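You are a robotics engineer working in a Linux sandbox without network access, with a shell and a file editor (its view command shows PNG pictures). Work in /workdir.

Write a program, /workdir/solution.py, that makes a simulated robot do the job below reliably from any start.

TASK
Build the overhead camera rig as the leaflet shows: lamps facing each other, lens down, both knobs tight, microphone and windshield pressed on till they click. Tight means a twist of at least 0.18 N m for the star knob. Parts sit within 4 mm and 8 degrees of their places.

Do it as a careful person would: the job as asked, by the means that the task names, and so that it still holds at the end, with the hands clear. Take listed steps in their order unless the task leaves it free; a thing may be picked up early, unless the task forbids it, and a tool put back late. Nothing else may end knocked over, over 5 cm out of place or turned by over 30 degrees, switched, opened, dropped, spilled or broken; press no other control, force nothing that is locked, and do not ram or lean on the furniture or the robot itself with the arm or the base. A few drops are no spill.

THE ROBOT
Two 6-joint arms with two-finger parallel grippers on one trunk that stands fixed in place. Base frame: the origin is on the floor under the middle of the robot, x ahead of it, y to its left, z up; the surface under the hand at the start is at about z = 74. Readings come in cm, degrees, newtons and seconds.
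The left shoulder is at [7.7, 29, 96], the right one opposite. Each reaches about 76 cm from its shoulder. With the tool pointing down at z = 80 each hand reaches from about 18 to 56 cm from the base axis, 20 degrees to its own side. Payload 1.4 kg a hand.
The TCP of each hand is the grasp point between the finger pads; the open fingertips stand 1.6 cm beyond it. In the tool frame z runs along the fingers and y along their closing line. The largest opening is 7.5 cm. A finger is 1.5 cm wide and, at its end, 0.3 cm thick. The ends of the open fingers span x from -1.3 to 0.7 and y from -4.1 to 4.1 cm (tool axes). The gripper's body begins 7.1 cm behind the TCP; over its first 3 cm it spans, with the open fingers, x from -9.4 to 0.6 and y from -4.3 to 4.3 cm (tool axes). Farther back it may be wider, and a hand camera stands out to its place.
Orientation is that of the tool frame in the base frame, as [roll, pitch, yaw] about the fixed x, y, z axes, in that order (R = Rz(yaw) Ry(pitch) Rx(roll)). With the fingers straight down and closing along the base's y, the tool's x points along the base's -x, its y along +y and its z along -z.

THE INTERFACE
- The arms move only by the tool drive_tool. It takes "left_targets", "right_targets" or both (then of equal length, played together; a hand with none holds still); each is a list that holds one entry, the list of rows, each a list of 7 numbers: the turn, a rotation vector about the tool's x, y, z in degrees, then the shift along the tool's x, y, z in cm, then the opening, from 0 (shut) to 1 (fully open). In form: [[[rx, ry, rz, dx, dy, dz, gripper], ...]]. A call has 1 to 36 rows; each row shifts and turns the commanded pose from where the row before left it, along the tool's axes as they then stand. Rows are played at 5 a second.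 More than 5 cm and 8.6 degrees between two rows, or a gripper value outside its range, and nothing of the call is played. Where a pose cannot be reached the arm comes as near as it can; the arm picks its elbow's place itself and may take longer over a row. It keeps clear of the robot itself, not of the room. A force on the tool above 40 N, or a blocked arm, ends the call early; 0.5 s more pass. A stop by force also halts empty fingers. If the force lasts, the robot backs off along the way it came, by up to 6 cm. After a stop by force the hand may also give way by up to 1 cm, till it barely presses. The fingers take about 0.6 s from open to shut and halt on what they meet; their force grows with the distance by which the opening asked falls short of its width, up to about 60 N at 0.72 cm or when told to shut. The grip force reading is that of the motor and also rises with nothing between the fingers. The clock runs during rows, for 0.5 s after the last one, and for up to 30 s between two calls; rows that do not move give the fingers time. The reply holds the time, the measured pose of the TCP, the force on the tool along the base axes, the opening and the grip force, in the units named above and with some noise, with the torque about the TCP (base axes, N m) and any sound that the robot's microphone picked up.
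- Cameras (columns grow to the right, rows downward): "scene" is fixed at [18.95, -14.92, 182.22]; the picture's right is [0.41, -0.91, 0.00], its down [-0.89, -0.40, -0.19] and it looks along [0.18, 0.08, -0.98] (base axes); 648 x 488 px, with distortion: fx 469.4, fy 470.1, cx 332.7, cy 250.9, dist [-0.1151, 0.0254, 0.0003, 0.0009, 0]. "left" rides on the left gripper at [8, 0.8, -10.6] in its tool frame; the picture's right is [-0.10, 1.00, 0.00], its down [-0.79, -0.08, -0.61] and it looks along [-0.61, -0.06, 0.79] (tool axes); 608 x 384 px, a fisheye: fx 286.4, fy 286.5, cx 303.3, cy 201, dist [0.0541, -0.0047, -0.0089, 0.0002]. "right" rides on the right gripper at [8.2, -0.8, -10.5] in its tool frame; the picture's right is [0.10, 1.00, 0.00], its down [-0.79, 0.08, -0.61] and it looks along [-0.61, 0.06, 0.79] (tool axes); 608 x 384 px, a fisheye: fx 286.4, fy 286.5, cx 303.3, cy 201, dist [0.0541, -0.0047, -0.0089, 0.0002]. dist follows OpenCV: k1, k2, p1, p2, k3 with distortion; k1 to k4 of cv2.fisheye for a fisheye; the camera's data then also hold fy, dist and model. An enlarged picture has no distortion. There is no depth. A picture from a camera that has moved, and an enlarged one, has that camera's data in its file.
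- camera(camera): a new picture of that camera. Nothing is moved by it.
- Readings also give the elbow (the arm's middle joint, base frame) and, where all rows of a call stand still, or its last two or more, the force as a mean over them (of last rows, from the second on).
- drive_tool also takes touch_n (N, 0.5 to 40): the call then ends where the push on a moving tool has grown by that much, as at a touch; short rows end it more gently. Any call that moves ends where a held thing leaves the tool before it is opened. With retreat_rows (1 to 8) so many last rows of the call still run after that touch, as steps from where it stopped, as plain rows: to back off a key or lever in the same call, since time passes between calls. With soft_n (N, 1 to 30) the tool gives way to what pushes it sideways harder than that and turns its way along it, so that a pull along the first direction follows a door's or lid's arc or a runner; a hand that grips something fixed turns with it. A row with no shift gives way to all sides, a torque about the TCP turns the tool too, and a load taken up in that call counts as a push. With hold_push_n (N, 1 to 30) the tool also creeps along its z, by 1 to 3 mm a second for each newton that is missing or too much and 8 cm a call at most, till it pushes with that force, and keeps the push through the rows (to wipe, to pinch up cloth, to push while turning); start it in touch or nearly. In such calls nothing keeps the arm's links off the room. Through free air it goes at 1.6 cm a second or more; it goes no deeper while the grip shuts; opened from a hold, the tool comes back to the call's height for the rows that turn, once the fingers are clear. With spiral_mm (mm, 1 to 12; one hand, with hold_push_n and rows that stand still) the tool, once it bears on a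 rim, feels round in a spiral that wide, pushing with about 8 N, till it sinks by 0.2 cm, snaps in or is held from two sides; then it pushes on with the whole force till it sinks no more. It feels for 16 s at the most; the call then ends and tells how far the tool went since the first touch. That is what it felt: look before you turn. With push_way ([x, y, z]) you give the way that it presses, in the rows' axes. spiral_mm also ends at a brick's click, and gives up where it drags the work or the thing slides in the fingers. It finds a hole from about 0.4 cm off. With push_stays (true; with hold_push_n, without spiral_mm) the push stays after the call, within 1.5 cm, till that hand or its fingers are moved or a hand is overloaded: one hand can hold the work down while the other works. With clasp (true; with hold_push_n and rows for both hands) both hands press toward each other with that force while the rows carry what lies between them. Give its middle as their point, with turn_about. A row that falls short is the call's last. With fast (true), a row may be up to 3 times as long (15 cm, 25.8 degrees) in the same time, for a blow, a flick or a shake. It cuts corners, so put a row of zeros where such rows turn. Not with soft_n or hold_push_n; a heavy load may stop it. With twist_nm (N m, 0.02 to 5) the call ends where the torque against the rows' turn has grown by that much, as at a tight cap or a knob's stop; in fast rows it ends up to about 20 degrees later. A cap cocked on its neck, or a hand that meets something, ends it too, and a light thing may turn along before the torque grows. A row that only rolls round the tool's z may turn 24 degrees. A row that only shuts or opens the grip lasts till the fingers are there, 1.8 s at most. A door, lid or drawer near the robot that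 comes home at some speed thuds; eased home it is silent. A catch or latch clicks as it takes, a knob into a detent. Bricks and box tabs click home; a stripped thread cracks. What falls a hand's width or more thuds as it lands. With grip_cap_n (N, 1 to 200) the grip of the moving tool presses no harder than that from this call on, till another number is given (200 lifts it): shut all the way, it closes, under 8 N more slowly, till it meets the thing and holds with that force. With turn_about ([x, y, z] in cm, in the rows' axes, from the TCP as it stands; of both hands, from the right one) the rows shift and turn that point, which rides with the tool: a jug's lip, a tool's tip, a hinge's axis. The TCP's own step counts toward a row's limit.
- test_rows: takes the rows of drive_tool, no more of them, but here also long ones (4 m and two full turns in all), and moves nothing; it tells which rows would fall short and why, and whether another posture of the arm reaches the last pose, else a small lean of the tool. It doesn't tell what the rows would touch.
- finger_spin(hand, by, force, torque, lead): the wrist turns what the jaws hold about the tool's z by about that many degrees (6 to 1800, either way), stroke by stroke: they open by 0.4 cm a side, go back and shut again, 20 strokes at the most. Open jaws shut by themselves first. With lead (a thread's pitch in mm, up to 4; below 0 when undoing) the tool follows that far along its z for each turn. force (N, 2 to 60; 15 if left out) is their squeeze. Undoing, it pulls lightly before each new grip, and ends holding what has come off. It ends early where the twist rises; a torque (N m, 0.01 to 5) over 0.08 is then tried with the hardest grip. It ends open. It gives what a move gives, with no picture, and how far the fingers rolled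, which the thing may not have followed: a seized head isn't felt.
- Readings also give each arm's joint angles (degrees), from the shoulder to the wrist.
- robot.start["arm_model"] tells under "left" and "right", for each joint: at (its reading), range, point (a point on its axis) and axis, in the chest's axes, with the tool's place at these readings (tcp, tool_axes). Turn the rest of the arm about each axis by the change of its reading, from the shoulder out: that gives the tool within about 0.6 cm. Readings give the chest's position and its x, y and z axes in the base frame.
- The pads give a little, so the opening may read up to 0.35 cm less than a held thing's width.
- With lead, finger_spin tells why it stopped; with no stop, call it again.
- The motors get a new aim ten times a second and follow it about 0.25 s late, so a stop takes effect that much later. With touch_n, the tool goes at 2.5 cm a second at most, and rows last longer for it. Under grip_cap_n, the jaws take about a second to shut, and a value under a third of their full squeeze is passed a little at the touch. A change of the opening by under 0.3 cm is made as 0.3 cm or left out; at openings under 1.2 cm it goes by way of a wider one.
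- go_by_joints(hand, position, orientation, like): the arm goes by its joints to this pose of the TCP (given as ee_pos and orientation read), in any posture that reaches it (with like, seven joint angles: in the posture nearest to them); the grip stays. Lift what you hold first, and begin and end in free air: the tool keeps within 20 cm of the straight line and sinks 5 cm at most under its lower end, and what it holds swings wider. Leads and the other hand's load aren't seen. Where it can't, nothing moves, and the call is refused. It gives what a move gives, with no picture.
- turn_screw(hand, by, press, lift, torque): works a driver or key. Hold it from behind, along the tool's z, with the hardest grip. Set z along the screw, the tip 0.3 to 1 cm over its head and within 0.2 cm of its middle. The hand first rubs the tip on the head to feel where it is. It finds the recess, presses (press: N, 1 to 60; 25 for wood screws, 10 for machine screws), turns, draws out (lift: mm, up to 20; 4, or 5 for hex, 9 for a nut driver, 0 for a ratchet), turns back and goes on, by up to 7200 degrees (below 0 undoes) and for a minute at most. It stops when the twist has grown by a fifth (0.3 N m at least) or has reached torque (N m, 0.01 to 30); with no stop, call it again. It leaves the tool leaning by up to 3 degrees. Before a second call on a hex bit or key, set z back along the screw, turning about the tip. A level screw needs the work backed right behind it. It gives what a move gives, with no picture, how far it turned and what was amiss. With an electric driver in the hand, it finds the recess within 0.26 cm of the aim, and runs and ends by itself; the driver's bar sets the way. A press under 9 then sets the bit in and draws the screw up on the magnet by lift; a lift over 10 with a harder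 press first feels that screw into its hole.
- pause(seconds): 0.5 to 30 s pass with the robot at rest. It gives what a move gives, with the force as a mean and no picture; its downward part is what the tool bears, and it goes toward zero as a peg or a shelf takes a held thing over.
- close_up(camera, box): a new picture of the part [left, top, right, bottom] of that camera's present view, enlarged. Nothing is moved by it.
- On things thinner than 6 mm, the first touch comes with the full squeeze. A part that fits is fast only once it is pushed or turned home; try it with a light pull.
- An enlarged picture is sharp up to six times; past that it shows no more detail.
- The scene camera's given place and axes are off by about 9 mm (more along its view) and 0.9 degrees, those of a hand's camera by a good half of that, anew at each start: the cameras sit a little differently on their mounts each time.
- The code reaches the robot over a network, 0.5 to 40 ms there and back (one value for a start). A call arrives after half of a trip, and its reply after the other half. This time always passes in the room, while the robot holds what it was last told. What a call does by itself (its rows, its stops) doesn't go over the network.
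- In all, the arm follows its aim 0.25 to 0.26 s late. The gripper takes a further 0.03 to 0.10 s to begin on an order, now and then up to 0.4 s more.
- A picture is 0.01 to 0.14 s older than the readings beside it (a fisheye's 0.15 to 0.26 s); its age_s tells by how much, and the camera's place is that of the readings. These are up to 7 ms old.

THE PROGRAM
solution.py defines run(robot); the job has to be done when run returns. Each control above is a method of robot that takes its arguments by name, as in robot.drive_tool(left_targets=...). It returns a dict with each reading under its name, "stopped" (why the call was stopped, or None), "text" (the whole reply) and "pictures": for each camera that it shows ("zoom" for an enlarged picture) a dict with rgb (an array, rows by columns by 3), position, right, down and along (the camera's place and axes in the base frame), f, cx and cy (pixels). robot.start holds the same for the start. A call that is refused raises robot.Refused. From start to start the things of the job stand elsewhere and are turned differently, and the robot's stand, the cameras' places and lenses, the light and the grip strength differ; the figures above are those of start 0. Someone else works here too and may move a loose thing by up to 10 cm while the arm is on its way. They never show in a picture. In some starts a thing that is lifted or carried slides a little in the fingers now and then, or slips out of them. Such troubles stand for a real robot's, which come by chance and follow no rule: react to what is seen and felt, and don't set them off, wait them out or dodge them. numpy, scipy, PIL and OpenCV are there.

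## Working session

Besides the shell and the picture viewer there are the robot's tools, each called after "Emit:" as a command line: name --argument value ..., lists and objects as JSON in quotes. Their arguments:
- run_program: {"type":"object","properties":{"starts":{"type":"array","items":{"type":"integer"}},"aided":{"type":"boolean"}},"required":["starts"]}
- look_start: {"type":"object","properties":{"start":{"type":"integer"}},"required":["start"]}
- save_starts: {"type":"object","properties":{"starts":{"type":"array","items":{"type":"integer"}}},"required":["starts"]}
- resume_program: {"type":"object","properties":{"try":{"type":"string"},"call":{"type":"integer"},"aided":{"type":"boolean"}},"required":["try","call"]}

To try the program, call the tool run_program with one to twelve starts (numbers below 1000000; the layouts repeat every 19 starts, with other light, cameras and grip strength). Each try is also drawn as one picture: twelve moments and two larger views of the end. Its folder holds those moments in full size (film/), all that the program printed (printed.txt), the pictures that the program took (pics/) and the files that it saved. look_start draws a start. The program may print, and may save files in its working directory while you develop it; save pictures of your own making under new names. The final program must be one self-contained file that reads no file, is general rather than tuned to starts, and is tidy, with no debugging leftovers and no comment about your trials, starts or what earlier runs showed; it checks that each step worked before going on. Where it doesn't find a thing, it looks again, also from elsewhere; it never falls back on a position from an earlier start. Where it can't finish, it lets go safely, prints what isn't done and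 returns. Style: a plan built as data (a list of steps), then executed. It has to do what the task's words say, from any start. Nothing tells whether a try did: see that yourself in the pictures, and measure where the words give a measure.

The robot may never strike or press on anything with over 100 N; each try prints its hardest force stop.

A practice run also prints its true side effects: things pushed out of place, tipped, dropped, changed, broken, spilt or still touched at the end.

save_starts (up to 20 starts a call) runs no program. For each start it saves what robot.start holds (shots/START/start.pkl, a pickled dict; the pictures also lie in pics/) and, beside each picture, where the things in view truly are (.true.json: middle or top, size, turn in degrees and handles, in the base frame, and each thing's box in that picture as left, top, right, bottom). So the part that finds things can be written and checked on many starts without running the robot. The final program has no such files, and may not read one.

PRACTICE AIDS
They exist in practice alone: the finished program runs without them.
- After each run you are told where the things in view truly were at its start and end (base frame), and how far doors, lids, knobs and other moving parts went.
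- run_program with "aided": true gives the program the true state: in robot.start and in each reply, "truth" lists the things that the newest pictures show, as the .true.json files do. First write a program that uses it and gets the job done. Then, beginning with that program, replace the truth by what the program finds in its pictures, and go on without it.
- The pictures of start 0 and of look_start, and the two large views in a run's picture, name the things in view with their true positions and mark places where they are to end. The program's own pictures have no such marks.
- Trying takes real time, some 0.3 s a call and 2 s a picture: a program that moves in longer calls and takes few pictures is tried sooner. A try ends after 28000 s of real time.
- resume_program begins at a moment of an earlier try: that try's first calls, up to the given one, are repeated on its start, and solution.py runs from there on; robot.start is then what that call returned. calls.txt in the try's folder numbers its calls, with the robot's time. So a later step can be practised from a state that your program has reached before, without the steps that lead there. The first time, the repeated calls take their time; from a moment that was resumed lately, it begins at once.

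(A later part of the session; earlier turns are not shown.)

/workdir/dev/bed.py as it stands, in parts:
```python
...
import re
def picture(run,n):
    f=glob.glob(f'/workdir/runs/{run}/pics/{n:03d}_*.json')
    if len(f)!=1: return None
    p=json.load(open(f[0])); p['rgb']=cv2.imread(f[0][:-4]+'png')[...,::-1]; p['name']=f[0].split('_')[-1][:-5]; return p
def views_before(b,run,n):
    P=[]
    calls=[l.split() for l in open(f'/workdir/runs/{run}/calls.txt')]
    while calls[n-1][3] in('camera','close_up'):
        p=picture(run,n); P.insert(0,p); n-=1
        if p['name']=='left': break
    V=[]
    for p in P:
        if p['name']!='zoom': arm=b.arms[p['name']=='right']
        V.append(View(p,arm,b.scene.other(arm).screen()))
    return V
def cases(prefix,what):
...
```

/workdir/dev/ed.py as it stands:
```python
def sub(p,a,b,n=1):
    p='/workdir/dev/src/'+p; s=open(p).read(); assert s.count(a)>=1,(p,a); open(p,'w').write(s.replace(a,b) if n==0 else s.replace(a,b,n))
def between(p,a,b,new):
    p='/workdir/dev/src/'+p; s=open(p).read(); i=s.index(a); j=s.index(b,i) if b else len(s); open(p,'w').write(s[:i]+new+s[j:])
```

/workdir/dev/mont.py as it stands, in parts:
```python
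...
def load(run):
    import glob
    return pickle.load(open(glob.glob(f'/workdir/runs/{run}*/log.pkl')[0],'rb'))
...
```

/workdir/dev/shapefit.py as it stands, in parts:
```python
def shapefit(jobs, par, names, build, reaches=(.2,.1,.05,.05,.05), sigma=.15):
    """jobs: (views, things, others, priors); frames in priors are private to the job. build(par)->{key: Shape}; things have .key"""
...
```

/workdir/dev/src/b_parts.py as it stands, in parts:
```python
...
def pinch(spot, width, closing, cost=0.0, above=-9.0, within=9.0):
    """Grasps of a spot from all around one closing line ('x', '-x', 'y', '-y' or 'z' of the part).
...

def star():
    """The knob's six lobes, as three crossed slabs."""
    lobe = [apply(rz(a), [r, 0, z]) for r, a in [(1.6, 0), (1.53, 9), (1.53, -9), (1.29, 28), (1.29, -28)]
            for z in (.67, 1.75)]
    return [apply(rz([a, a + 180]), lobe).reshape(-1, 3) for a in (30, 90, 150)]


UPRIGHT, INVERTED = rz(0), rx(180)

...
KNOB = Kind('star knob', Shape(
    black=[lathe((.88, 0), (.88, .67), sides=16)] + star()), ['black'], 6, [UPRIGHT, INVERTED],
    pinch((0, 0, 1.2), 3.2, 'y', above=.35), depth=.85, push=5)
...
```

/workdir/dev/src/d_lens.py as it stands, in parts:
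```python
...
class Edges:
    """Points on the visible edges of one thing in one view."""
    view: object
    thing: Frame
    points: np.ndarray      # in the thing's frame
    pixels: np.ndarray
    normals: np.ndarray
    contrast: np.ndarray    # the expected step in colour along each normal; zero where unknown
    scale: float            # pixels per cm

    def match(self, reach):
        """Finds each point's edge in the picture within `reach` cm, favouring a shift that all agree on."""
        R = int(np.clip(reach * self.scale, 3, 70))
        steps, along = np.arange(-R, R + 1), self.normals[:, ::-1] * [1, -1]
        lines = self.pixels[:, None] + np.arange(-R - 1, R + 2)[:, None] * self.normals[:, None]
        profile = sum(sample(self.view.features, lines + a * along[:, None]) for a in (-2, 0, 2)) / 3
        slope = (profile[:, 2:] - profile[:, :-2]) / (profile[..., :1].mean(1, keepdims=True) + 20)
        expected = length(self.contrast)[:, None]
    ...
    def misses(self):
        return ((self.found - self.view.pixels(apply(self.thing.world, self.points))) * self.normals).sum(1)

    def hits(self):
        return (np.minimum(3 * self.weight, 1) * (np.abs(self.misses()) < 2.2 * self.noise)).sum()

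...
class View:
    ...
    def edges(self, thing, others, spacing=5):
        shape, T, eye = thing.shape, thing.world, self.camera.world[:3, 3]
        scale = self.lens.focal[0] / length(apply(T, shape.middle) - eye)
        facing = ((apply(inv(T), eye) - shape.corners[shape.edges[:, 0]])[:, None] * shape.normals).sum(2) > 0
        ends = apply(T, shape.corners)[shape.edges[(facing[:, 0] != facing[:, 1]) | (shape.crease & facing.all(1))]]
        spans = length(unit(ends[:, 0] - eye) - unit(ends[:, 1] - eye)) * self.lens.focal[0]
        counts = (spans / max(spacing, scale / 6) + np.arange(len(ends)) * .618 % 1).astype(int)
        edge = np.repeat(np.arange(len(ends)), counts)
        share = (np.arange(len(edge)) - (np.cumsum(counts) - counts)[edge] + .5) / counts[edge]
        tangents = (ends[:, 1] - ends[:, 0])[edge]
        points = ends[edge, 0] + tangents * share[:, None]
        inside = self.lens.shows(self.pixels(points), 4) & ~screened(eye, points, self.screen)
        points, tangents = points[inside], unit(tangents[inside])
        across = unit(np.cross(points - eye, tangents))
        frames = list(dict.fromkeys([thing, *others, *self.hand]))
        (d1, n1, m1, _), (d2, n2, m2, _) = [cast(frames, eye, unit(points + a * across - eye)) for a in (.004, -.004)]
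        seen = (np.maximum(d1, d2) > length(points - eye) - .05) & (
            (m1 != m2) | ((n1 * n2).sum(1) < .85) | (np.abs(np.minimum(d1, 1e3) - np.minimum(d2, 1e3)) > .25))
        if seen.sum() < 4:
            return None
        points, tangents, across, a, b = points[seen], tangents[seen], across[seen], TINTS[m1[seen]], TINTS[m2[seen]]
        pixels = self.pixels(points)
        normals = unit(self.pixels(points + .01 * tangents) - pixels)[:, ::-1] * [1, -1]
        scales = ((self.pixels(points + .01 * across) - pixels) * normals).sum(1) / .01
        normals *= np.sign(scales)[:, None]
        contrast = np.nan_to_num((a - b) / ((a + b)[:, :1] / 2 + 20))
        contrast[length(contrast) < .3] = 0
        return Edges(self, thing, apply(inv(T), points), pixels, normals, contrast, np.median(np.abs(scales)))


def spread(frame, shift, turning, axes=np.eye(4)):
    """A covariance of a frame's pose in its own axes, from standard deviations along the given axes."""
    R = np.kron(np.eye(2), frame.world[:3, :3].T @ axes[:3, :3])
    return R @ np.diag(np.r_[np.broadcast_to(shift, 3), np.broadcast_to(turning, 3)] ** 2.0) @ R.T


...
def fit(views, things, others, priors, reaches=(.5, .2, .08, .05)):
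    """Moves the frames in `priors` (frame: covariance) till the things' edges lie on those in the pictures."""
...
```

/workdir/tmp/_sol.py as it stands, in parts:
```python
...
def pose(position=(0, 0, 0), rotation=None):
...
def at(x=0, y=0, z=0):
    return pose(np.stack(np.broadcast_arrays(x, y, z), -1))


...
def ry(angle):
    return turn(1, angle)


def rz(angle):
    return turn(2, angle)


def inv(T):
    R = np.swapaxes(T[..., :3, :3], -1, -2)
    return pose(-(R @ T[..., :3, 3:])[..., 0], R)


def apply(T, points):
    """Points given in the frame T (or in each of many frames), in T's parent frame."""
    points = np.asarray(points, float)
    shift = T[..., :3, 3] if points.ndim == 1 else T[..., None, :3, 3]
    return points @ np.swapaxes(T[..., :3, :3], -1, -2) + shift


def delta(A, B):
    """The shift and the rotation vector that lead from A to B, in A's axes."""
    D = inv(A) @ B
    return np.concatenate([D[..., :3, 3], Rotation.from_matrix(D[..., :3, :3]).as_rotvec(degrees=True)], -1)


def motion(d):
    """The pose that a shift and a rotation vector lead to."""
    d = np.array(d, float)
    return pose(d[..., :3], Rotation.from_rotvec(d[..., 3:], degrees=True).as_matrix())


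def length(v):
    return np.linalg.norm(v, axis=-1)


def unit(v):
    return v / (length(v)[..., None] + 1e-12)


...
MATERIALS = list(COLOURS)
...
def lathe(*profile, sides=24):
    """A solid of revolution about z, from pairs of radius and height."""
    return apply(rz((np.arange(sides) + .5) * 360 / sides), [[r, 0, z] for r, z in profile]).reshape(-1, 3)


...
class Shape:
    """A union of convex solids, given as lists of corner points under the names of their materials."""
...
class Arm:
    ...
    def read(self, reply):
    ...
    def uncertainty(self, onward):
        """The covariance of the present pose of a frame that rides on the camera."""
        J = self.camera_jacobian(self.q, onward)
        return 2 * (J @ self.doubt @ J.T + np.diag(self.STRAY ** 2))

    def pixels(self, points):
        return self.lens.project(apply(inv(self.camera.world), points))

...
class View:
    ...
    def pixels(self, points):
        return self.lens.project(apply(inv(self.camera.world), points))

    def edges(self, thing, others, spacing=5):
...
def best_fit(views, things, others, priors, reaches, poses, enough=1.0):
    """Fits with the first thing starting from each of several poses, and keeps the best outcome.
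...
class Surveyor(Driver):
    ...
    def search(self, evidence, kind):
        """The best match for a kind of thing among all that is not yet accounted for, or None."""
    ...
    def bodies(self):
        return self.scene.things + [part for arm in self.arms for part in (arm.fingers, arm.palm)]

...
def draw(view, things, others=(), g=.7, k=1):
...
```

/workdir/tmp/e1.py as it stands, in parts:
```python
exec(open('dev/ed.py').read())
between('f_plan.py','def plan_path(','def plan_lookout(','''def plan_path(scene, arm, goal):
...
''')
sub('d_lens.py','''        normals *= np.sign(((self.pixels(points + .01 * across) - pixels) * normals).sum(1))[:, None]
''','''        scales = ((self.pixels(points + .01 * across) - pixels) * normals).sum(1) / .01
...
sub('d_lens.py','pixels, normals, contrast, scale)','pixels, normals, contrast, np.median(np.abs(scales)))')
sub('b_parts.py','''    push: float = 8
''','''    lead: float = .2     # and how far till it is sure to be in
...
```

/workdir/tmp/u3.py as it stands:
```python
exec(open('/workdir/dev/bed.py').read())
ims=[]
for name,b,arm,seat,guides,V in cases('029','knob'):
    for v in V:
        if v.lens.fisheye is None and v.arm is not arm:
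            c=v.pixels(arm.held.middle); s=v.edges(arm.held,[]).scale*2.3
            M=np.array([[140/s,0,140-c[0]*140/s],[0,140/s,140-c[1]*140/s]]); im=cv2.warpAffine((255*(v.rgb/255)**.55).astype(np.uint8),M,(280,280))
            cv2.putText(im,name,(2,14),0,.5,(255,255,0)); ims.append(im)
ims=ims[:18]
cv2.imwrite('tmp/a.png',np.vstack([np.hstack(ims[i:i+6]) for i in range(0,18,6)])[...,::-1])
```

```bash
cd /workdir && sed -n 545,592p runs/029_start124/calls.txt | tr '\n' ';'; echo; ls runs/029_start124/pics | grep json | grep -E '^5[4-9]' | tr '\n' ' '; echo;  ls runs/029_start124/pics | grep json | wc -l; grep -cE 'camera|close_up' runs/029_start124/calls.txt; ls runs/029_start124/pics | grep json | head -30 | tr '\n' ' '; cat runs/029_start124/pics/565_zoom.json; df -h /workdir | tail -1
```

```text
545 544.5 s close_up;546 550.0 s drive_tool;547 553.3 s drive_tool;548 553.3 s camera;549 553.4 s close_up;550 553.6 s camera;551 553.6 s close_up;552 556.0 s drive_tool;553 558.7 s drive_tool;554 562.5 s drive_tool;555 562.5 s camera;556 562.7 s close_up;557 562.9 s camera;558 562.9 s close_up;559 565.7 s drive_tool;560 566.8 s drive_tool;561 568.0 s drive_tool;562 569.3 s drive_tool;563 571.0 s drive_tool;564 575.7 s drive_tool;565 579.8 s drive_tool;566 579.8 s camera;567 580.0 s close_up;568 580.0 s camera;569 580.1 s close_up;570 582.2 s drive_tool;571 582.2 s camera;572 582.2 s close_up;573 582.2 s camera;574 582.3 s close_up;575 584.0 s drive_tool;576 584.0 s camera;577 584.1 s close_up;578 584.1 s camera;579 584.1 s close_up;580 585.6 s drive_tool;581 586.8 s drive_tool;582 587.9 s drive_tool;583 589.0 s drive_tool;584 590.3 s drive_tool;585 590.4 s camera;586 590.4 s close_up;587 590.4 s camera;588 590.5 s close_up;589 592.0 s drive_tool;590 593.3 s drive_tool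;591 594.4 s drive_tool;592 595.5 s drive_tool;
541_right.json 542_zoom.json 552_left.json 553_zoom.json 554_zoom.json 555_right.json 556_zoom.json 559_left.json 560_zoom.json 561_zoom.json 563_left.json 564_zoom.json 565_zoom.json 571_left.json 572_zoom.json 573_zoom.json 577_left.json 578_zoom.json 579_zoom.json 583_left.json 584_zoom.json 585_right.json 586_zoom.json 589_left.json 590_zoom.json 591_left.json 592_zoom.json 596_right.json 597_zoom.json 598_right.json 599_zoom.json 
484
481
000_left.json 000_right.json 000_scene.json 005_left.json 006_zoom.json 007_left.json 009_left.json 011_left.json 012_zoom.json 015_left.json 016_zoom.json 018_left.json 019_zoom.json 021_left.json 022_zoom.json 025_left.json 026_zoom.json 028_left.json 029_zoom.json 031_left.json 032_zoom.json 035_right.json 036_zoom.json 037_right.json 038_zoom.json 040_right.json 041_zoom.json 043_right.json 044_zoom.json 047_right.json {"position": [45.21, 11.59, 96.44], "right": [0.773, -0.3186, 0.5487], "down": [-0.5455, 0.1077, 0.8311], "along": [-0.3239, -0.9418, -0.0905], "f": 1641.6, "cx": -281.8, "cy": 689.6, "age_s": 0.235}/dev/vda        252G  6.6G   75G   9% /
```

```bash
cd /workdir && export OMP_NUM_THREADS=1 && python - <<'E'
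s=open('dev/bed.py').read()
a=s.index('def picture'); b=s.index('def views_before')
s=s[:a]+'''import functools
@functools.cache
def picmap(run):
    calls=[l.split() for l in open(f'/workdir/runs/{run}/calls.txt')]
    F=sorted([f for f in glob.glob(f'/workdir/runs/{run}/pics/*.json') if '/000_' not in f],key=lambda f:int(f.split('/')[-1].split('_')[0]))
    return dict(zip([int(c[0]) for c in calls if c[3] in('camera','close_up')],F))
def picture(run,n):
    f=picmap(run)[n]
    p=json.load(open(f)); p['rgb']=cv2.imread(f[:-4]+'png')[...,::-1]; p['name']=f.split('_')[-1][:-5]; return p
'''+s[b:]
open('dev/bed.py','w').write(s)
E
time python tmp/u3.py
```

```text
real	0m1.940s
user	0m1.777s
sys	0m0.091s
```

View /workdir/tmp/a.png

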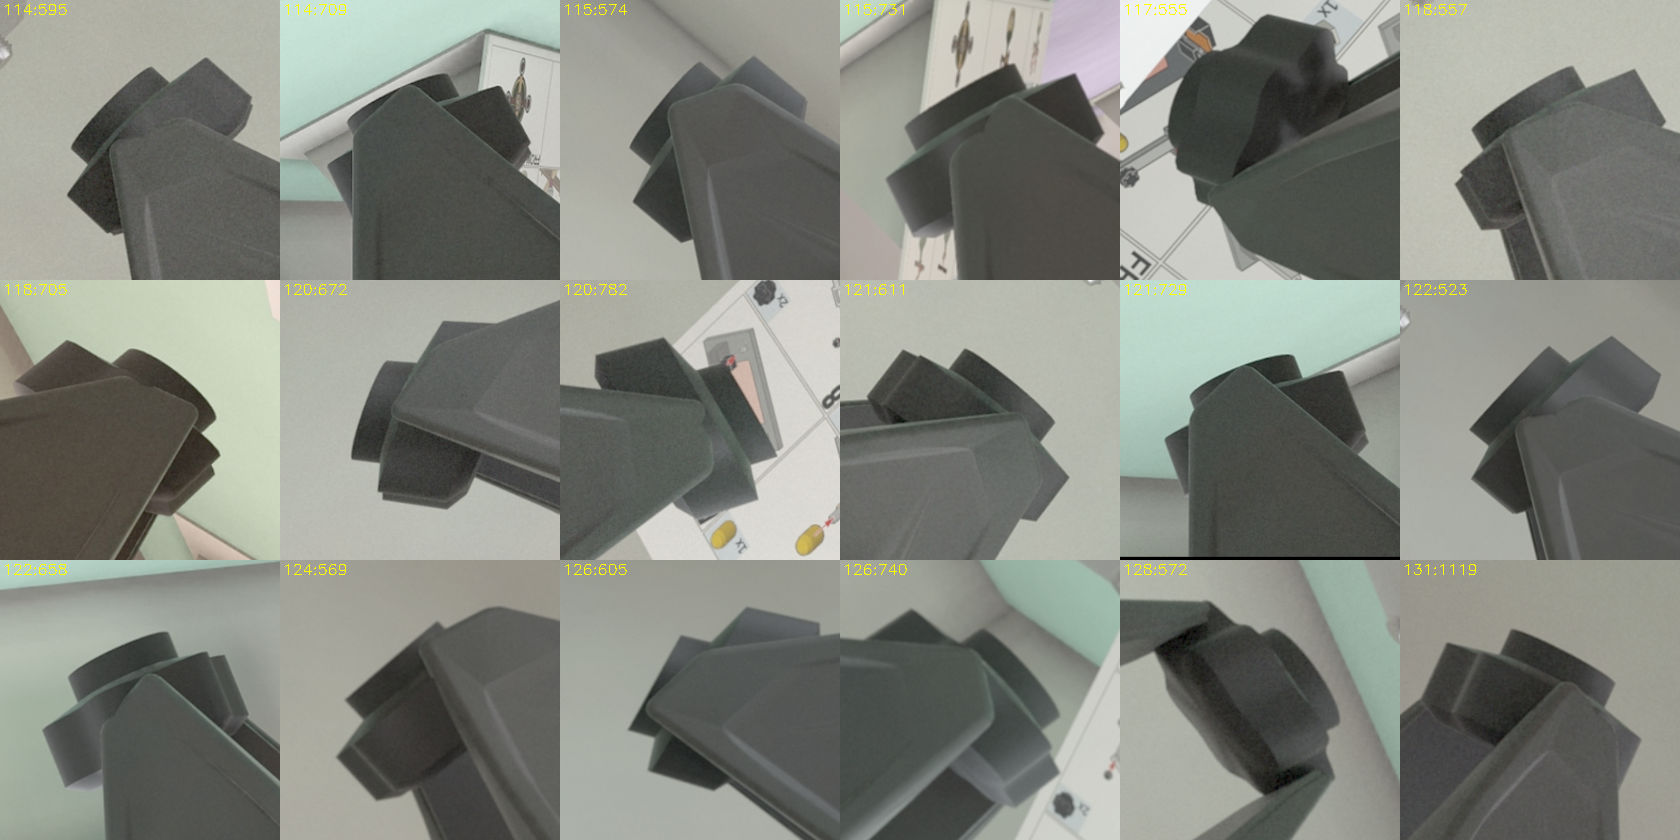

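```bash
cd /workdir && export OMP_NUM_THREADS=1 && cat > tmp/u4.py <<'E'
exec(open('/workdir/dev/bed.py').read())
def build(p):
    lobe = [apply(rz(a), [r, 0, z]) for r, a in [(p['r0'], 0), (p['r1'], 9), (p['r1'], -9), (p['r2'], 28), (p['r2'], -28)] for z in (p['h1'], p['h2'])]
    return {'k':Shape(black=[lathe((p['hub'],0),(p['hub2'],p['h1']),sides=24)]+[apply(rz([a, a + 180]), lobe).reshape(-1, 3) for a in (30, 90, 150)])}
jobs=[]; names=[]
for name,b,arm,seat,guides,V in cases('029','knob'):
    if name.startswith('117'): continue
    k=arm.held; k.key='k'
    things=[k,*guides,b.rig]
    priors={v.arm.tool:v.arm.uncertainty(inv(v.arm.camera.T)) for v in V}; priors.update({t:t.stance(t) for t in things if t.stance})
    jobs.append((V,things,b.bodies(),priors)); names.append(name)
print(len(jobs))
par=dict(r0=1.6,r1=1.53,r2=1.29,h1=.67,h2=1.75,hub=.88,hub2=.88)
shapefit(jobs,par,list(par),build,reaches=(.3,.2,.1,.05))
ims=[]
for name,(V,things,others,_) in zip(names,jobs):
    for v in V:
        if v.lens.fisheye is None:
            k=things[0]; e=v.edges(k,[])
            if not e: continue
            c=v.pixels(k.middle); s=e.scale*2.3
            M=np.array([[140/s,0,140-c[0]*140/s],[0,140/s,140-c[1]*140/s]]); im=cv2.warpAffine(draw(v,things,others,.55),M,(280,280),flags=cv2.INTER_AREA)
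            cv2.putText(im,name,(2,14),0,.5,(255,255,0)); ims.append(im)
ims=ims[:24]
cv2.imwrite('tmp/a.png',np.vstack([np.hstack(ims[i:i+6]) for i in range(0,24,6)])[...,::-1])
E
time python tmp/u4.py
```

```text
18
median miss cm 0.0126 r0=1.658(0.002) r1=1.600(0.002) r2=1.319(0.001) h1=0.688(0.002) h2=1.797(0.003) hub=0.904(0.003) hub2=0.896(0.006)
real	0m8.216s
user	0m7.932s
sys	0m0.280s
```

View /workdir/tmp/a.png

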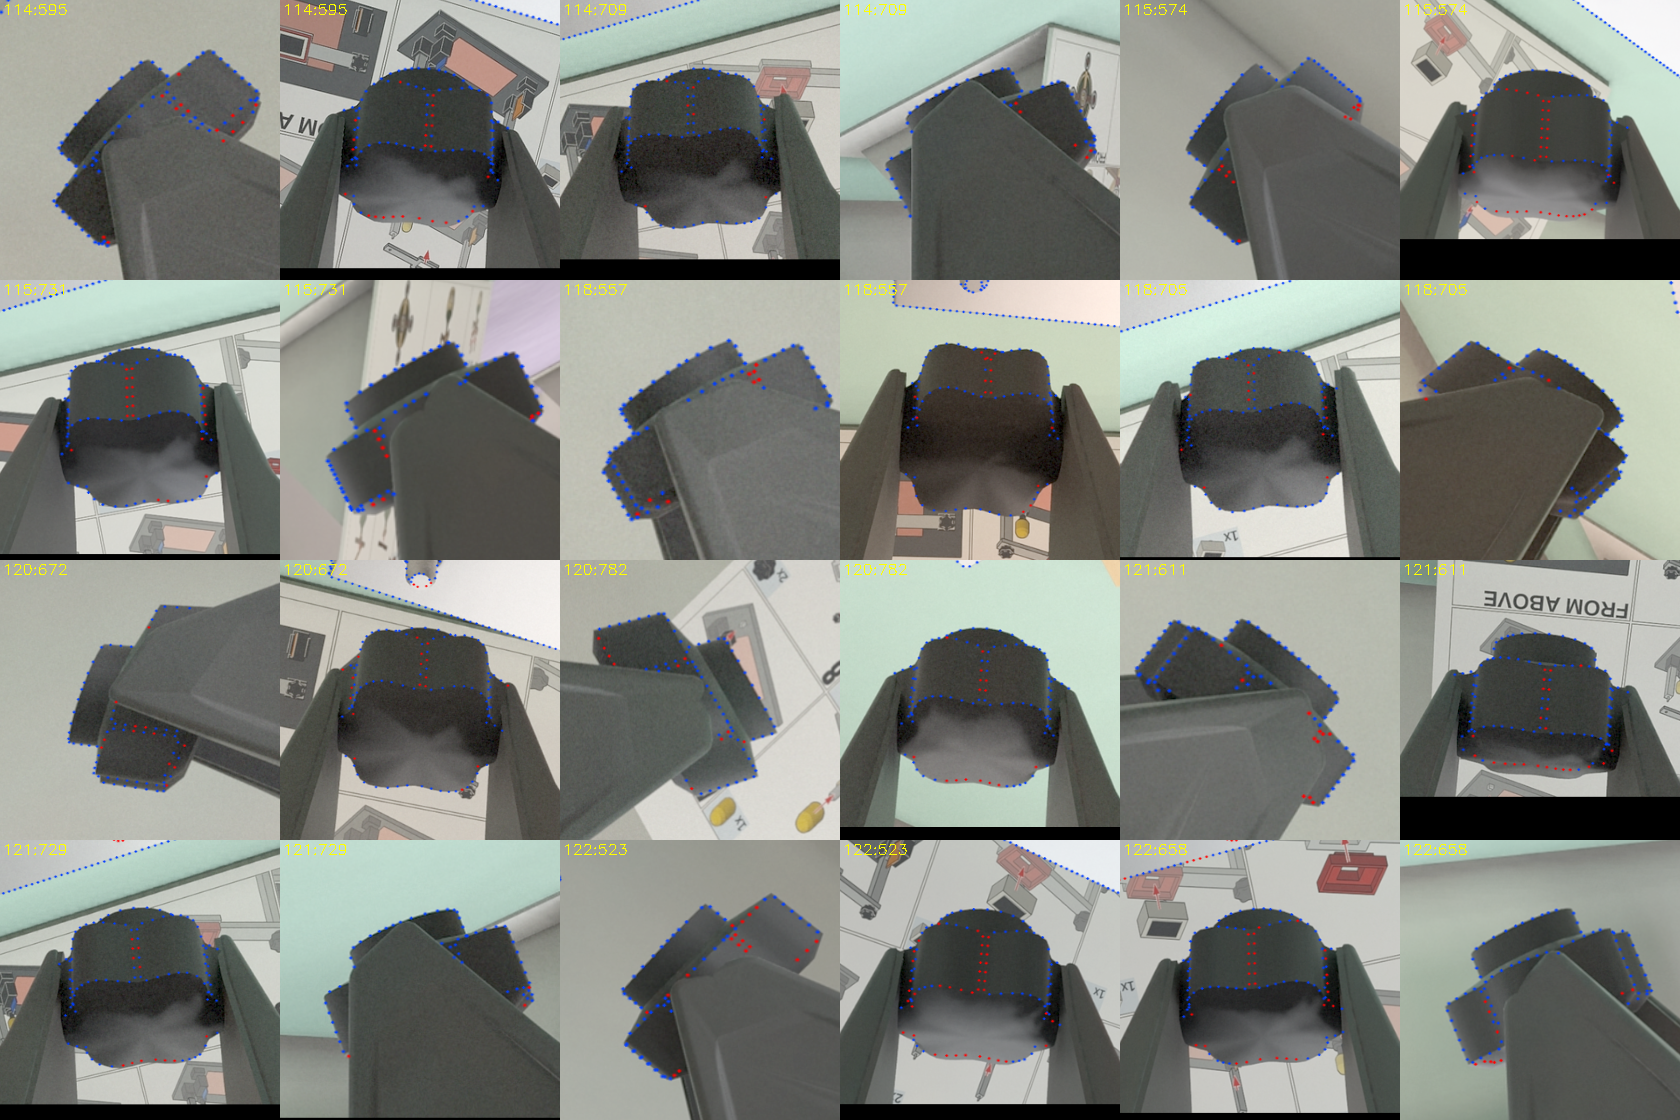

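```bash
cd /workdir && export OMP_NUM_THREADS=1 && python - <<'E'
s=open('tmp/u4.py').read()
a=s.index('def build'); b=s.index('jobs=[]')
s=s[:a]+'''def build(p):
    lobe = [apply(rz(s*a), [r, 0, z]) for r, a in [(p['r0'], 3), (p['r1'], 9), (p['r2'], 15), (p['r3'], 30)] for s in (1,-1) for z in (p['h1'], p['h2'])]
    return {'k':Shape(black=[lathe((p['hub'],0),(p['hub'],p['h1']),sides=24),lathe((p['core'],p['h1']),(p['core'],p['h2']),sides=24)]+[apply(rz([a, a + 180]), lobe).reshape(-1, 3) for a in (30, 90, 150)])}
'''+s[b:]
s=s.replace("par=dict(r0=1.6,r1=1.53,r2=1.29,h1=.67,h2=1.75,hub=.88,hub2=.88)","par=dict(r0=1.66,r1=1.61,r2=1.52,r3=1.24,core=1.34,h1=.69,h2=1.8,hub=.9)")
s=s.replace("shapefit(jobs,par,list(par),build,reaches=(.3,.2,.1,.05))","for R in (.3,.2,.1,.05),(.1,.05,.05,.05),(.1,.05,.05,.05),(.1,.05,.05,.05): shapefit(jobs,par,list(par),build,reaches=R)")
open('tmp/u4.py','w').write(s)
E
time python tmp/u4.py
```

```text
18
median miss cm 0.0123 r0=1.657(0.002) r1=1.590(0.003) r2=1.519(0.002) r3=1.288(0.006) core=1.365(0.002) h1=0.697(0.002) h2=1.805(0.002) hub=0.903(0.002)
median miss cm 0.0117 r0=1.657(0.002) r1=1.592(0.003) r2=1.510(0.003) r3=1.301(0.006) core=1.365(0.002) h1=0.699(0.002) h2=1.807(0.002) hub=0.903(0.002)
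median miss cm 0.0115 r0=1.657(0.002) r1=1.593(0.002) r2=1.508(0.003) r3=1.301(0.006) core=1.364(0.002) h1=0.699(0.002) h2=1.807(0.002) hub=0.902(0.002)
median miss cm 0.0115 r0=1.657(0.002) r1=1.593(0.002) r2=1.509(0.003) r3=1.302(0.005) core=1.365(0.002) h1=0.699(0.002) h2=1.807(0.002) hub=0.902(0.002)
real	0m22.879s
user	0m22.555s
sys	0m0.320s
```

```bash
cd /workdir && for r in 124 128; do echo == $r; grep -n "== right knob" runs/029_start$r/log.txt; done; dev/st 029_start124 565 680 'settle|lash|lookout|trials' | cut -c1-170
```

```text
== 124
474:[545 544s] == right knob
== 128
442:[527 525s] == right knob
569 measure star knob [.59 .77 .89 .88] .59 moved [-.38 .02 .33 1.13 -1.09 1.65] left [.03 .01 .18 .15 .04 -.06] right [-.07 -.01 -.07 .12 .35 .1]
574 measure star knob [.6 .77 .87 .85] .6 moved [.05 -.07 -.01 -1.65 -.8 -1.54] left [-.02 .06 .03 .08 -.03 -.14] right [-.02 -.17 -.03 .11 .13 .25]
574 line up .9 [-.08 -.07 1.6 .13 .01 -.04] [.03 -.26 .03 -1.58 -.85 -1.72]
579 measure star knob [.62 .76 .87 .85] .62 moved [-.01 -. -.02 -.09 .77 .] left [.01 .03 -.01 .07 -.04 -.04] right [-.02 .07 .03 -.03 .07 -.11]
579 line up .6 [-.05 -.04 1.26 -.04 .12 -.04] [-.03 .1 -.04 -.15 .66 .12]
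584 at [.01 -.06 .69 -.48 -.09 .01] [-.1 .7 1.6]
588 measure star knob [.63 .78 .86 .86] .63 moved [. .04 -.03 .87 .01 .22] left [.01 .03 -.01 .03 . -.09] right [-. -.04 . -.01 .01 .06]
592 at [-.05 .08 .64 -.09 -.42 -.11] [-.1 -.5 2.5]
596 measure star knob [.58 .76 .87 .86] .58 moved [. .01 -. .35 .01 -.13] left [-.01 .01 .01 .03 .03 -.05] right [. -.06 -.01 -.02 .1 .05]
601 at [.08 -.02 .67 .02 .12 .03] [2.1 1.5 2.]
605 measure star knob [.62 .79 .88 .86] .62 moved [-. -. . .02 .1 .08] left [-.01 .01 .03 .04 . -.] right [-. .09 .02 -.12 -.05 -.12]
611 at [-.05 .05 .65 .05 -.15 .05] [2.1 . 3.]
615 measure star knob [.61 .78 .89 .88] .61 moved [.01 -. -.01 -.17 -.19 -.22] left [-.01 .02 .02 .06 .02 .01] right [-.05 .04 .01 -.01 .01 .02]
622 measure star knob [.58 .76 .88 .88] .58 moved [.04 -.05 . -1.19 -1.19 -.25] left [.01 .08 -.02 .15 -.04 -.08] right [-.02 . -.05 .13 .11 -.05]
622 line up .9 [-.1 -.14 1.73 -.04 .27 -.13] [.25 .19 .05 -2.17 -.45 -.25]
627 measure star knob [.6 .76 .88 .85] .56 moved [.02 -.02 -.01 -.52 -.27 -.36] left [.01 .03 . .08 -.03 .] right [-.02 .03 .04 .02 -.01 -.07]
627 line up .6 [.01 -.17 1.29 -.43 -.09 .11] [.04 .01 -.05 -.57 -.31 -.26]
629 at [.1 -.15 .63 -.49 -.24 .06] [-.3 -.9 2.7]
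633 measure star knob [.61 .78 .87 .85] .61 moved [.01 .01 .01 .26 -1.49 .41] left [. -.01 .01 -.03 -.04 .02] right [.01 -.02 -.02 . -.03 -.02]
639 at [-.02 -.06 .73 -.14 -.28 .12] [3.4 .7 4.6]
644 at [.03 .08 .75 -.26 -.1 -.09] [1.6 .6 1.9]
648 at [-.12 -.07 .73 -.28 -.27 -.] [-3. . -1.4]
655 measure star knob [.61 .68 .32 .87] .58 moved [-.01 -.02 .04 -.96 -2.33 -.72] left [-.08 -.05 -.03 -.03 .11 -.18] right [.05 -.25 .06 .15 -.11 .24]
660 measure star knob [.63 .74 .83 .82] .63 moved [-. .03 .02 1.42 .5 1.52] left [.19 .12 .34 .26 -.47 .02] right [.02 -.01 .18 -.13 -.23 -.1]
660 line up .9 [.07 .14 1.66 -.06 .37 .14] [-.11 -.18 -.21 .09 -2.3 .97]
667 measure star knob [.6 .73 .84 .85] .6 moved [.05 -.01 -.08 -.41 -.42 -.5] left [.02 . . -.03 -.07 -.09] right [-.04 -.01 -.06 .1 -.13 -.02]
667 line up .6 [.09 -. 1.44 -.01 -.63 -.] [-.11 -.05 -.02 -.45 -1.21 -.44]
672 measure star knob [.59 .73 .83 .85] .59 moved [-.01 -.01 .03 -.23 -.99 -.19] left [-.02 -. -.07 . .03 -.05] right [-.07 .01 -.04 .12 .02 .07]
672 line up .6 [-.02 -.04 1.42 -.26 -.35 .27] [.01 -.01 .08 -.33 -1.16 -.29]
677 at [.03 -.02 .99 -.48 -.45 -.01] [2. -1.5 4.]
```

```bash
cd /workdir && cat > tmp/u5.py <<'E'
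import glob,re
for d in sorted(glob.glob('runs/02[5-9]*')):
    L=open(d+'/log.txt').read().split('\n'); on=False; out=[]
    for l in L:
        if '==' in l:
            if out: print(d[5:],' '.join(out[:14]))
            out=[]; on='knob' in l; first=True
        if on:
            m=re.search(r' at \[([^\]]*)\]',l)
            if m: v=list(map(float,m[1].split())); out.append(f'({v[0]:.2f},{v[1]:.2f})z{v[2]:.2f}'.replace('0.','.'))
            m=re.search(r'(stroke|nudge) (\S+) \[([^\]]*)\]',l)
            if m:
                v=list(map(float,m[3].split())); s=f'T{float(m[2]):.0f}z{v[2]:.2f}'
                if first: out+= [s,s]; first=False
                else: out[-1]=s
            if 'MISHAP' in l: out.append('X')
    if out: print(d[5:],' '.join(out[:14]))
E
python tmp/u5.py
```

```text
026_start18 (.29,-.08)z1.01 (.29,-.08)z1.01 (.09,-.04)z1.02 (.09,-.04)z1.02 (.26,-.15)z1.01 (.26,-.15)z1.01 (.33,-.01)z.96 (.33,-.01)z.96 (.16,-.12)z.93 (.16,-.12)z.93 (.32,-.17)z.92 (.32,-.17)z.92 (.06,.19)z.96 (.06,.19)z.96
028_start11 (-.10,-.02)z.78 (-.09,.00)z.62 T90z0.65 T2178z-0.08
028_start11 (-.19,.02)z.53 T89z0.56 T2162z0.21
028_start13 X X X X X X X X
028_start15 (-.18,.05)z.61 T60z0.63 T2181z-0.05
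028_start15 (-.10,-.03)z.59 T112z0.61 T2177z-0.27
028_start24 (.10,-.27)z.93 (-.06,.03)z.96 (.12,.14)z.69 (.11,-.04)z.76 (-.08,-.02)z1.01 (.01,.03)z.83 (-.19,.24)z.82 (.08,-.24)z.82 (.20,-.03)z.82 (-.18,.14)z.86 (.14,-.05)z.63 T135z0.57 T2185z-0.20
028_start24 (.06,-.04)z.57 T85z0.58 T2177z-0.07
029_start114 (-.06,.09)z.57 T105z0.62 T2180z-0.20
029_start114 (-.00,.06)z.77 (.04,-.21)z.59 T97z0.58 T2262z0.01
029_start115 (-.09,.05)z.59 T100z0.61 T2174z0.01
029_start115 (.02,.06)z.75 (.02,-.10)z.54 T89z0.59 T2179z-0.37
029_start117 (.16,-.17)z1.34 (.20,-.25)z1.40 (.10,-.11)z1.36 (.16,.10)z1.37 (.01,-.07)z1.39 (.03,.02)z1.37 (.01,.06)z1.32 (.04,-.09)z1.36 (.11,-.10)z1.29 (.08,-.19)z1.29 (.15,-.13)z1.29 (-.02,-.00)z1.28 (-.20,.01)z1.30 (.11,.13)z1.16
029_start118 (.02,-.01)z.57 T85z0.58 T2182z0.11
029_start118 (.11,-.16)z.59 T127z0.50 T2175z-0.09
029_start120 (-.04,.00)z.65 T115z0.58 T2184z-0.08
029_start120 (.09,.15)z.83 (-.10,.02)z.53 T80z0.63 T2181z-0.17
029_start121 (-.29,-.09)z.58 T84z0.67 T2180z-0.15
029_start121 (-.07,.02)z.60 T94z0.66 T2185z-0.07
029_start122 (-.00,-.08)z.74 (-.06,-.03)z.78 (.05,-.19)z.79 (-.13,.13)z.56 T115z0.59 T2183z0.15
029_start122 (.02,-.01)z.79 (-.14,.11)z.55 T80z0.57 T2178z-0.29
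029_start124 (.01,-.06)z.69 (-.05,.08)z.64 (.08,-.02)z.67 (-.05,.05)z.65 (.10,-.15)z.63 (-.02,-.06)z.73 (.03,.08)z.75 (-.12,-.07)z.73 (.03,-.02)z.99 (-.06,.05)z.82 (-.04,.02)z.80 (.04,.12)z.81 (-.20,-.11)z.66 (.42,-.05)z1.12
029_start126 (-.13,-.05)z.61 T115z0.63 T2187z0.03
029_start126 (.07,-.22)z.86 (-.20,.18)z.83 (.07,-.11)z.82 (-.14,.16)z.79 (-.02,.18)z.89 (-.14,-.11)z.60 T59z0.62 T2177z0.18
029_start128 X (.03,-.15)z.74 (-.01,-.01)z.74 (-.04,-.00)z.72 (-.04,-.05)z.77 (-.18,.06)z1.47 (-.01,-.03)z1.42 (-.06,.13)z1.26 (-.08,-.02)z1.06 (.11,-.10)z.95 (.04,.02)z.96 (.15,-.08)z.95 (-.01,.12)z.94 (-.16,-.02)z1.06
029_start131 (.00,-.09)z.86 (-.16,-.03)z.59 T87z0.59 T2178z-0.07
029_start131 (.05,-.18)z.74 (-.11,-.03)z.75 (-.17,.00)z.55 T90z0.84 T2173z-0.30
```

```bash
cd /workdir && export OMP_NUM_THREADS=1 && cp -r dev/src tmp/src_029 && python - <<'E'
exec(open('dev/ed.py').read())
between('b_parts.py','def star():','UPRIGHT, INVERTED =','''def star():
    """The knob's six lobes, as three crossed slabs and a round core."""
    lobe = [apply(rz([a, -a]), [r, 0, z]) for r, a in [(1.66, 3), (1.59, 9), (1.51, 15), (1.3, 30)] for z in (.7, 1.8)]
    slabs = [apply(rz([a, a + 180]), np.vstack(lobe)).reshape(-1, 3) for a in (30, 90, 150)]
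    return slabs + [lathe((1.365, .7), (1.365, 1.8))]


''')
sub('b_parts.py','lathe((.88, 0), (.88, .67), sides=16)','lathe((.9, 0), (.9, .7))')
E
cat dev/ed.py; grep -n "star" -A6 dev/src/b_parts.py | head -30
cat > tmp/u6.py <<'E'
exec(open('/workdir/dev/bed.py').read())
for what in sys.argv[1:]:
    jobs=[]
    for name,b,arm,seat,guides,V in cases('029',what):
        k=arm.held; k.key='k'; kind=k.kind
        things=list(dict.fromkeys([k,*guides,b.rig]))
        priors={v.arm.tool:v.arm.uncertainty(inv(v.arm.camera.T)) for v in V}; priors.update({t:t.stance(t) for t in things if t.stance})
        jobs.append((V,things,b.bodies(),priors))
        if len(jobs)>=12: break
    def build(p):
        S=kind.shape; d={}
        for pts,m in zip(S.solids,S.material): d.setdefault(MATERIALS[m],[]).append((pts-S.middle)*[p['x'],p['x' if kind.folds>2 else 'y'],p['z']]+S.middle)
        return {'k':Shape(**d)}
    par=dict(x=1,y=1,z=1); print(what,len(jobs),end=' ')
    shapefit(jobs,par,list(par),build,reaches=(.2,.1,.05,.05,.05,.05))
E
time python tmp/u6.py microphone windshield lamp blue post bar knob cradle camera
```

```text
def sub(p,a,b,n=1):
    p='/workdir/dev/src/'+p; s=open(p).read(); assert s.count(a)>=1,(p,a); open(p,'w').write(s.replace(a,b) if n==0 else s.replace(a,b,n))
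def between(p,a,b,new):
    p='/workdir/dev/src/'+p; s=open(p).read(); i=s.index(a); j=s.index(b,i) if b else len(s); open(p,'w').write(s[:i]+new+s[j:])
64:def star():
65-    """The knob's six lobes, as three crossed slabs and a round core."""
66-    lobe = [apply(rz([a, -a]), [r, 0, z]) for r, a in [(1.66, 3), (1.59, 9), (1.51, 15), (1.3, 30)] for z in (.7, 1.8)]
67-    slabs = [apply(rz([a, a + 180]), np.vstack(lobe)).reshape(-1, 3) for a in (30, 90, 150)]
68-    return slabs + [lathe((1.365, .7), (1.365, 1.8))]
69-
70-
--
125:KNOB = Kind('star knob', Shape(
126:    black=[lathe((.9, 0), (.9, .7))] + star()), ['black'], 6, [UPRIGHT, INVERTED],
127-    pinch((0, 0, 1.2), 3.2, 'y', above=.35), depth=.85, push=5)
128-
129-CRADLE = Kind('cradle', Shape(
130-    red=walls((6.7, 4.9), (6, 4.22), (1.4, 2.4)) + walls((6.7, 4.9), (2.74, 2.74), (1, 1.4))
131-    + walls((4.6, 3.4), (2.74, 2.74), (0, 1))), ['red'], 2, [UPRIGHT, INVERTED],
132-    pinch((0, 0, 1.8), 4.9, 'y', above=1.25) + pinch((0, 0, 1.8), 6.7, 'x', 1.5, above=1.25),
microphone 12 median miss cm 0.0143 x=0.999(0.001) y=1.000(0.150) z=1.001(0.001)
windshield 12 median miss cm 0.0134 x=0.990(0.001) y=1.000(0.150) z=0.991(0.001)
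lamp 12 median miss cm 0.0165 x=0.998(0.000) y=0.989(0.001) z=1.003(0.000)
blue 11 median miss cm 0.0174 x=0.999(0.001) y=1.030(0.006) z=0.997(0.001)
post 12 median miss cm 0.0138 x=1.002(0.001) y=1.000(0.150) z=1.005(0.001)
bar 11 median miss cm 0.0142 x=1.005(0.001) y=1.001(0.001) z=0.982(0.002)
knob 12 median miss cm 0.0118 x=1.000(0.001) y=1.000(0.150) z=1.003(0.001)
cradle 8 median miss cm 0.0137 x=0.994(0.001) y=0.994(0.001) z=0.987(0.001)
camera 11 median miss cm 0.0136 x=1.006(0.001) y=1.010(0.001) z=1.006(0.001)
real	0m51.785s
user	0m51.050s
sys	0m0.412s
```

```bash
cd /workdir && export OMP_NUM_THREADS=1 && python - <<'E'
exec(open('dev/ed.py').read())
sub('d_lens.py',"    scale: float            # pixels per cm\n","    telling: np.ndarray     # how much each point counts: within one material, mere grain may pass for an edge\n    scale: float            # pixels per cm\n")
sub('d_lens.py',"        return (np.minimum(3 * self.weight, 1) * (np.abs(self.misses()) < 2.2 * self.noise)).sum()",
"        hit = np.minimum(3 * self.weight, 1) * (np.abs(self.misses()) < 2.2 * self.noise)\n        return len(hit) * np.average(hit, weights=self.telling)")
sub('d_lens.py',"        return Edges(self, thing, apply(inv(T), points), pixels, normals, contrast, np.median(np.abs(scales)))",
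"        telling = np.where(m1 == m2, INNER, 1)[seen]\n        return Edges(self, thing, apply(inv(T), points), pixels, normals, contrast, telling, np.median(np.abs(scales)))")
sub('b_parts.py',"pinch((0, 0, 1.2), 3.2, 'y', above=.35)","pinch((0, 0, 1.2), 3.3, 'y', above=.35)")
E
cat > tmp/u7.py <<'E'
exec(open('/workdir/dev/bed.py').read())
rng=np.random.default_rng(0); INNER=1
for what in sys.argv[1:]:
    n=0
    for name,b,arm,seat,guides,V in cases('029',what):
        k=arm.held
        things=list(dict.fromkeys([k,*guides,b.rig]))
        priors={v.arm.tool:v.arm.uncertainty(inv(v.arm.camera.T)) for v in V}; priors.update({t:t.stance(t) for t in things if t.stance})
        def sup():
            global INNER; o=[]
            for INNER in 1,.25:
                r=fit(V,[k],b.bodies(),{k:spread(k,.001,.01)},(.05,)); o+=[r.clearest[k],r.poorest[k]]
            return np.array(o)
        fit(V,things,b.bodies(),priors,(.4,.2,.1,.05)); T=k.T; good=sup(); bad=[]
        for i in range(6):
            k.T=motion(rng.normal(size=6)*[1,.1,1,2,25,2])@T
            fit(V,[k],b.bodies(),{k:k.stance(k)},(.8,.4,.2,.1,.05)); d=delta(T,k.T)
            if length(d[:3])>.3 or length(d[3:5])>5: bad.append(sup())
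        print(what,name,len(V),good,len(bad),np.max(bad,0) if bad else '')
        n+=1
        if n>=(20 if what=='knob' else 6): break
E
time python tmp/u7.py knob microphone lamp post bar
```

```text
knob 114:595 4 [0.77 0.77 0.79 0.79] 5 [0.59 0.59 0.65 0.65]
knob 114:709 4 [0.82 0.82 0.83 0.83] 6 [0.61 0.39 0.56 0.38]
knob 115:574 4 [0.68 0.68 0.73 0.69] 4 [0.43 0.39 0.56 0.41]
knob 115:731 4 [0.81 0.81 0.82 0.82] 5 [0.39 0.36 0.31 0.26]
knob 117:555 4 [0.48 0.38 0.45 0.36] 6 [0.61 0.42 0.63 0.41]
knob 118:557 4 [0.79 0.79 0.8  0.8 ] 4 [0.55 0.37 0.51 0.34]
knob 118:705 4 [0.8 0.8 0.8 0.8] 4 [0.49 0.49 0.42 0.41]
knob 120:672 4 [0.78 0.78 0.77 0.77] 6 [0.53 0.4  0.56 0.35]
knob 120:782 4 [0.78 0.78 0.77 0.77] 5 [0.55 0.4  0.55 0.33]
knob 121:611 4 [0.74 0.74 0.75 0.75] 5 [0.44 0.29 0.41 0.24]
knob 121:729 4 [0.78 0.78 0.77 0.77] 6 [0.57 0.55 0.54 0.53]
knob 122:523 4 [0.73 0.73 0.76 0.74] 5 [0.38 0.34 0.44 0.29]
knob 122:658 4 [0.79 0.73 0.78 0.78] 5 [0.45 0.32 0.48 0.29]
knob 124:569 4 [0.77 0.54 0.81 0.69] 6 [0.42 0.38 0.43 0.35]
knob 126:605 4 [0.74 0.74 0.76 0.76] 5 [0.42 0.35 0.49 0.36]
knob 126:740 4 [0.78 0.78 0.81 0.75] 6 [0.55 0.41 0.58 0.36]
knob 128:572 4 [0.81 0.81 0.82 0.82] 4 [0.66 0.63 0.66 0.66]
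knob 131:1119 4 [0.75 0.75 0.77 0.77] 5 [0.48 0.43 0.44 0.4 ]
knob 131:1289 4 [0.74 0.74 0.76 0.76] 5 [0.47 0.39 0.58 0.35]
microphone 114:97 4 [0.82 0.76 0.87 0.7 ] 6 [0.39 0.39 0.35 0.34]
microphone 115:90 4 [0.8  0.8  0.85 0.82] 6 [0.42 0.22 0.4  0.2 ]
microphone 117:77 4 [0.78 0.75 0.83 0.79] 6 [0.35 0.31 0.34 0.32]
microphone 118:95 4 [0.84 0.73 0.88 0.74] 6 [0.42 0.33 0.37 0.23]
microphone 120:97 4 [0.75 0.71 0.8  0.8 ] 5 [0.55 0.37 0.51 0.34]
microphone 121:94 4 [0.77 0.72 0.85 0.76] 3 [0.37 0.37 0.32 0.32]
lamp 114:203 4 [0.91 0.81 0.91 0.89] 6 [0.57 0.47 0.53 0.41]
lamp 114:248 4 [0.9  0.75 0.89 0.82] 6 [0.58 0.54 0.61 0.52]
lamp 115:191 4 [0.87 0.81 0.88 0.86] 5 [0.48 0.35 0.45 0.33]
lamp 115:237 4 [0.91 0.74 0.91 0.8 ] 4 [0.55 0.27 0.53 0.25]
lamp 117:186 4 [0.89 0.74 0.91 0.83] 4 [0.45 0.38 0.38 0.38]
lamp 117:231 4 [0.89 0.75 0.89 0.87] 6 [0.55 0.33 0.49 0.25]
post 114:407 4 [0.91 0.89 0.91 0.9 ] 4 [0.64 0.26 0.64 0.26]
post 114:479 4 [0.92 0.92 0.92 0.92] 6 [0.84 0.84 0.83 0.83]
post 115:405 4 [0.88 0.88 0.87 0.87] 4 [0.59 0.25 0.59 0.25]
post 115:451 4 [0.85 0.81 0.84 0.84] 6 [0.57 0.44 0.56 0.42]
post 117:393 4 [0.89 0.89 0.89 0.89] 6 [0.81 0.78 0.81 0.74]
post 117:441 4 [0.85 0.85 0.86 0.86] 5 [0.84 0.82 0.84 0.84]
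bar 114:543 5 [0.9  0.83 0.91 0.8 ] 6 [0.58 0.39 0.57 0.41]
bar 115:498 5 [0.92 0.79 0.91 0.81] 6 [0.72 0.37 0.68 0.36]
bar 117:490 5 [0.87 0.68 0.87 0.68] 5 [0.62 0.37 0.58 0.35]
bar 118:483 5 [0.92 0.42 0.94 0.46] 6 [0.51 0.25 0.53 0.26]
bar 120:557 5 [0.92 0.82 0.93 0.8 ] 6 [0.73 0.43 0.76 0.4 ]
bar 121:549 5 [0.9  0.79 0.9  0.83] 5 [0.46 0.41 0.43 0.41]
real	0m53.264s
user	0m53.144s
sys	0m0.092s
```

```bash
cd /workdir && export OMP_NUM_THREADS=1 && cp tmp/src_029/d_lens.py dev/src/d_lens.py && cat > tmp/u8.py <<'E'
exec(open('/workdir/dev/bed.py').read())
rng=np.random.default_rng(0)
for name,b,arm,seat,guides,V in cases('029_start117','knob'):
    k=arm.held; T=k.T
    things=list(dict.fromkeys([k,*guides,b.rig]))
    priors={v.arm.tool:v.arm.uncertainty(inv(v.arm.camera.T)) for v in V}; priors.update({t:t.stance(t) for t in things[1:] if t.stance})
    sight=unit(arm.camera.T[:3,3])
    starts=[pose(d*sight)@T for d in (0,.5,-.5,1,-1)]+[at(z=dz) @ ry(angle) @ T for angle in (0, 15, -15, 30, -30) for dz in (0, 1)]
    for R in (.8,.4,.2,.1,.05),(1.5,.8,.4,.2,.1,.05):
        t=time.time(); r,_=best_fit(V,things,b.bodies(),priors,R,starts); print(name,r.clearest[k],r.poorest[k],delta(T,k.T),k.T[:3,3],time.time()-t)
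    cv2.imwrite('tmp/a.png',np.hstack([cv2.resize(draw(v,things,b.bodies(),.55),(700,700)) for v in V if v.lens.fisheye is None])[...,::-1])
    break
E
python tmp/u8.py; dev/st 029_start117 528 556 'lash|lookout' | cut -c1-170
```

```text
[0 0s]       trials [0.51 0.4  0.46 0.41 0.46 0.49 0.55 0.54 0.56 0.4  0.41 0.45 0.55 0.38]
117:555 0.6148810557488176 0.4622423221105024 [-0.54  0.03 -0.57  3.48 17.2  -1.46] [2.23 0.05 1.89] 4.914928436279297
[0 0s]       trials [0.47 0.46 0.59 0.48 0.44 0.45 0.87 0.48 0.55 0.87 0.87 0.52 0.55 0.38]
117:555 0.774245139847902 0.774245139847902 [ -0.12  -0.02  -0.44  -0.1  -13.04  -0.86] [1.88 0.01 2.17] 6.129139423370361
531 measure cross bar [.92 .74 .78 .89] .9 moved [-.02 .01 -.17 -.2 .02 .01] left [.03 .01 -.07 -.03 -.16 -.22] right [.05 -.04 .01 -.01 -.02 .02]
531 seated [.07 .11 -.12 -.11 -.05 -.16]
531 == right knob
535 measure star knob [.5 .83] .5 moved [.13 .31 . .04 .02 -.8] left [-. .04 .06 .12 -.04 .05]
537 measure star knob [.52 .82] .52 moved [. . . -.01 -. -.33] left [-.01 .03 .03 .09 -. .04]
537 leg left 5.81 width 3.2 lean 44.97 45.0 hold [-.28 . 1.91] via None
541 measure star knob [.62 .79] .62 moved [-.15 -.03 .02 .01 .01 -1.17] left [.05 -.02 .17 .14 -.24 -.19]
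543 measure star knob [.68 .75] .68 moved [-.07 .01 .02 -.01 -.04 -59.65] left [-.06 -.04 .15 .05 -.11 -.04]
544 >> left hand out of reach, approached as far as the arm can: row 13 (row 13: joint 6 at its end (1 is at the shoulder); short by .2 cm and 4.0 degrees)
545 >> left hand out of reach, approached as far as the arm can: row 1 (row 1: joint 6 at its end (1 is at the shoulder); short by .3 cm and 4.0 degrees)
546 >> left hand out of reach, approached as far as the arm can: row 1 (row 1: joint 6 at its end (1 is at the shoulder); short by .3 cm and 4.0 degrees)
547 >> left hand out of reach, approached as far as the arm can: row 1 (row 1: joint 6 at its end (1 is at the shoulder); short by .4 cm and 4.0 degrees)
548 shut 2.65 for 3.2
549 best pose 2.53
555 measure star knob [.6 .76 .89 .81] .35 moved [.13 .03 -.56 1.02 11.43 1.92] left [.21 .12 .01 -.01 .06 .06] right [-.08 .07 .05 .25 .22 .19]
```

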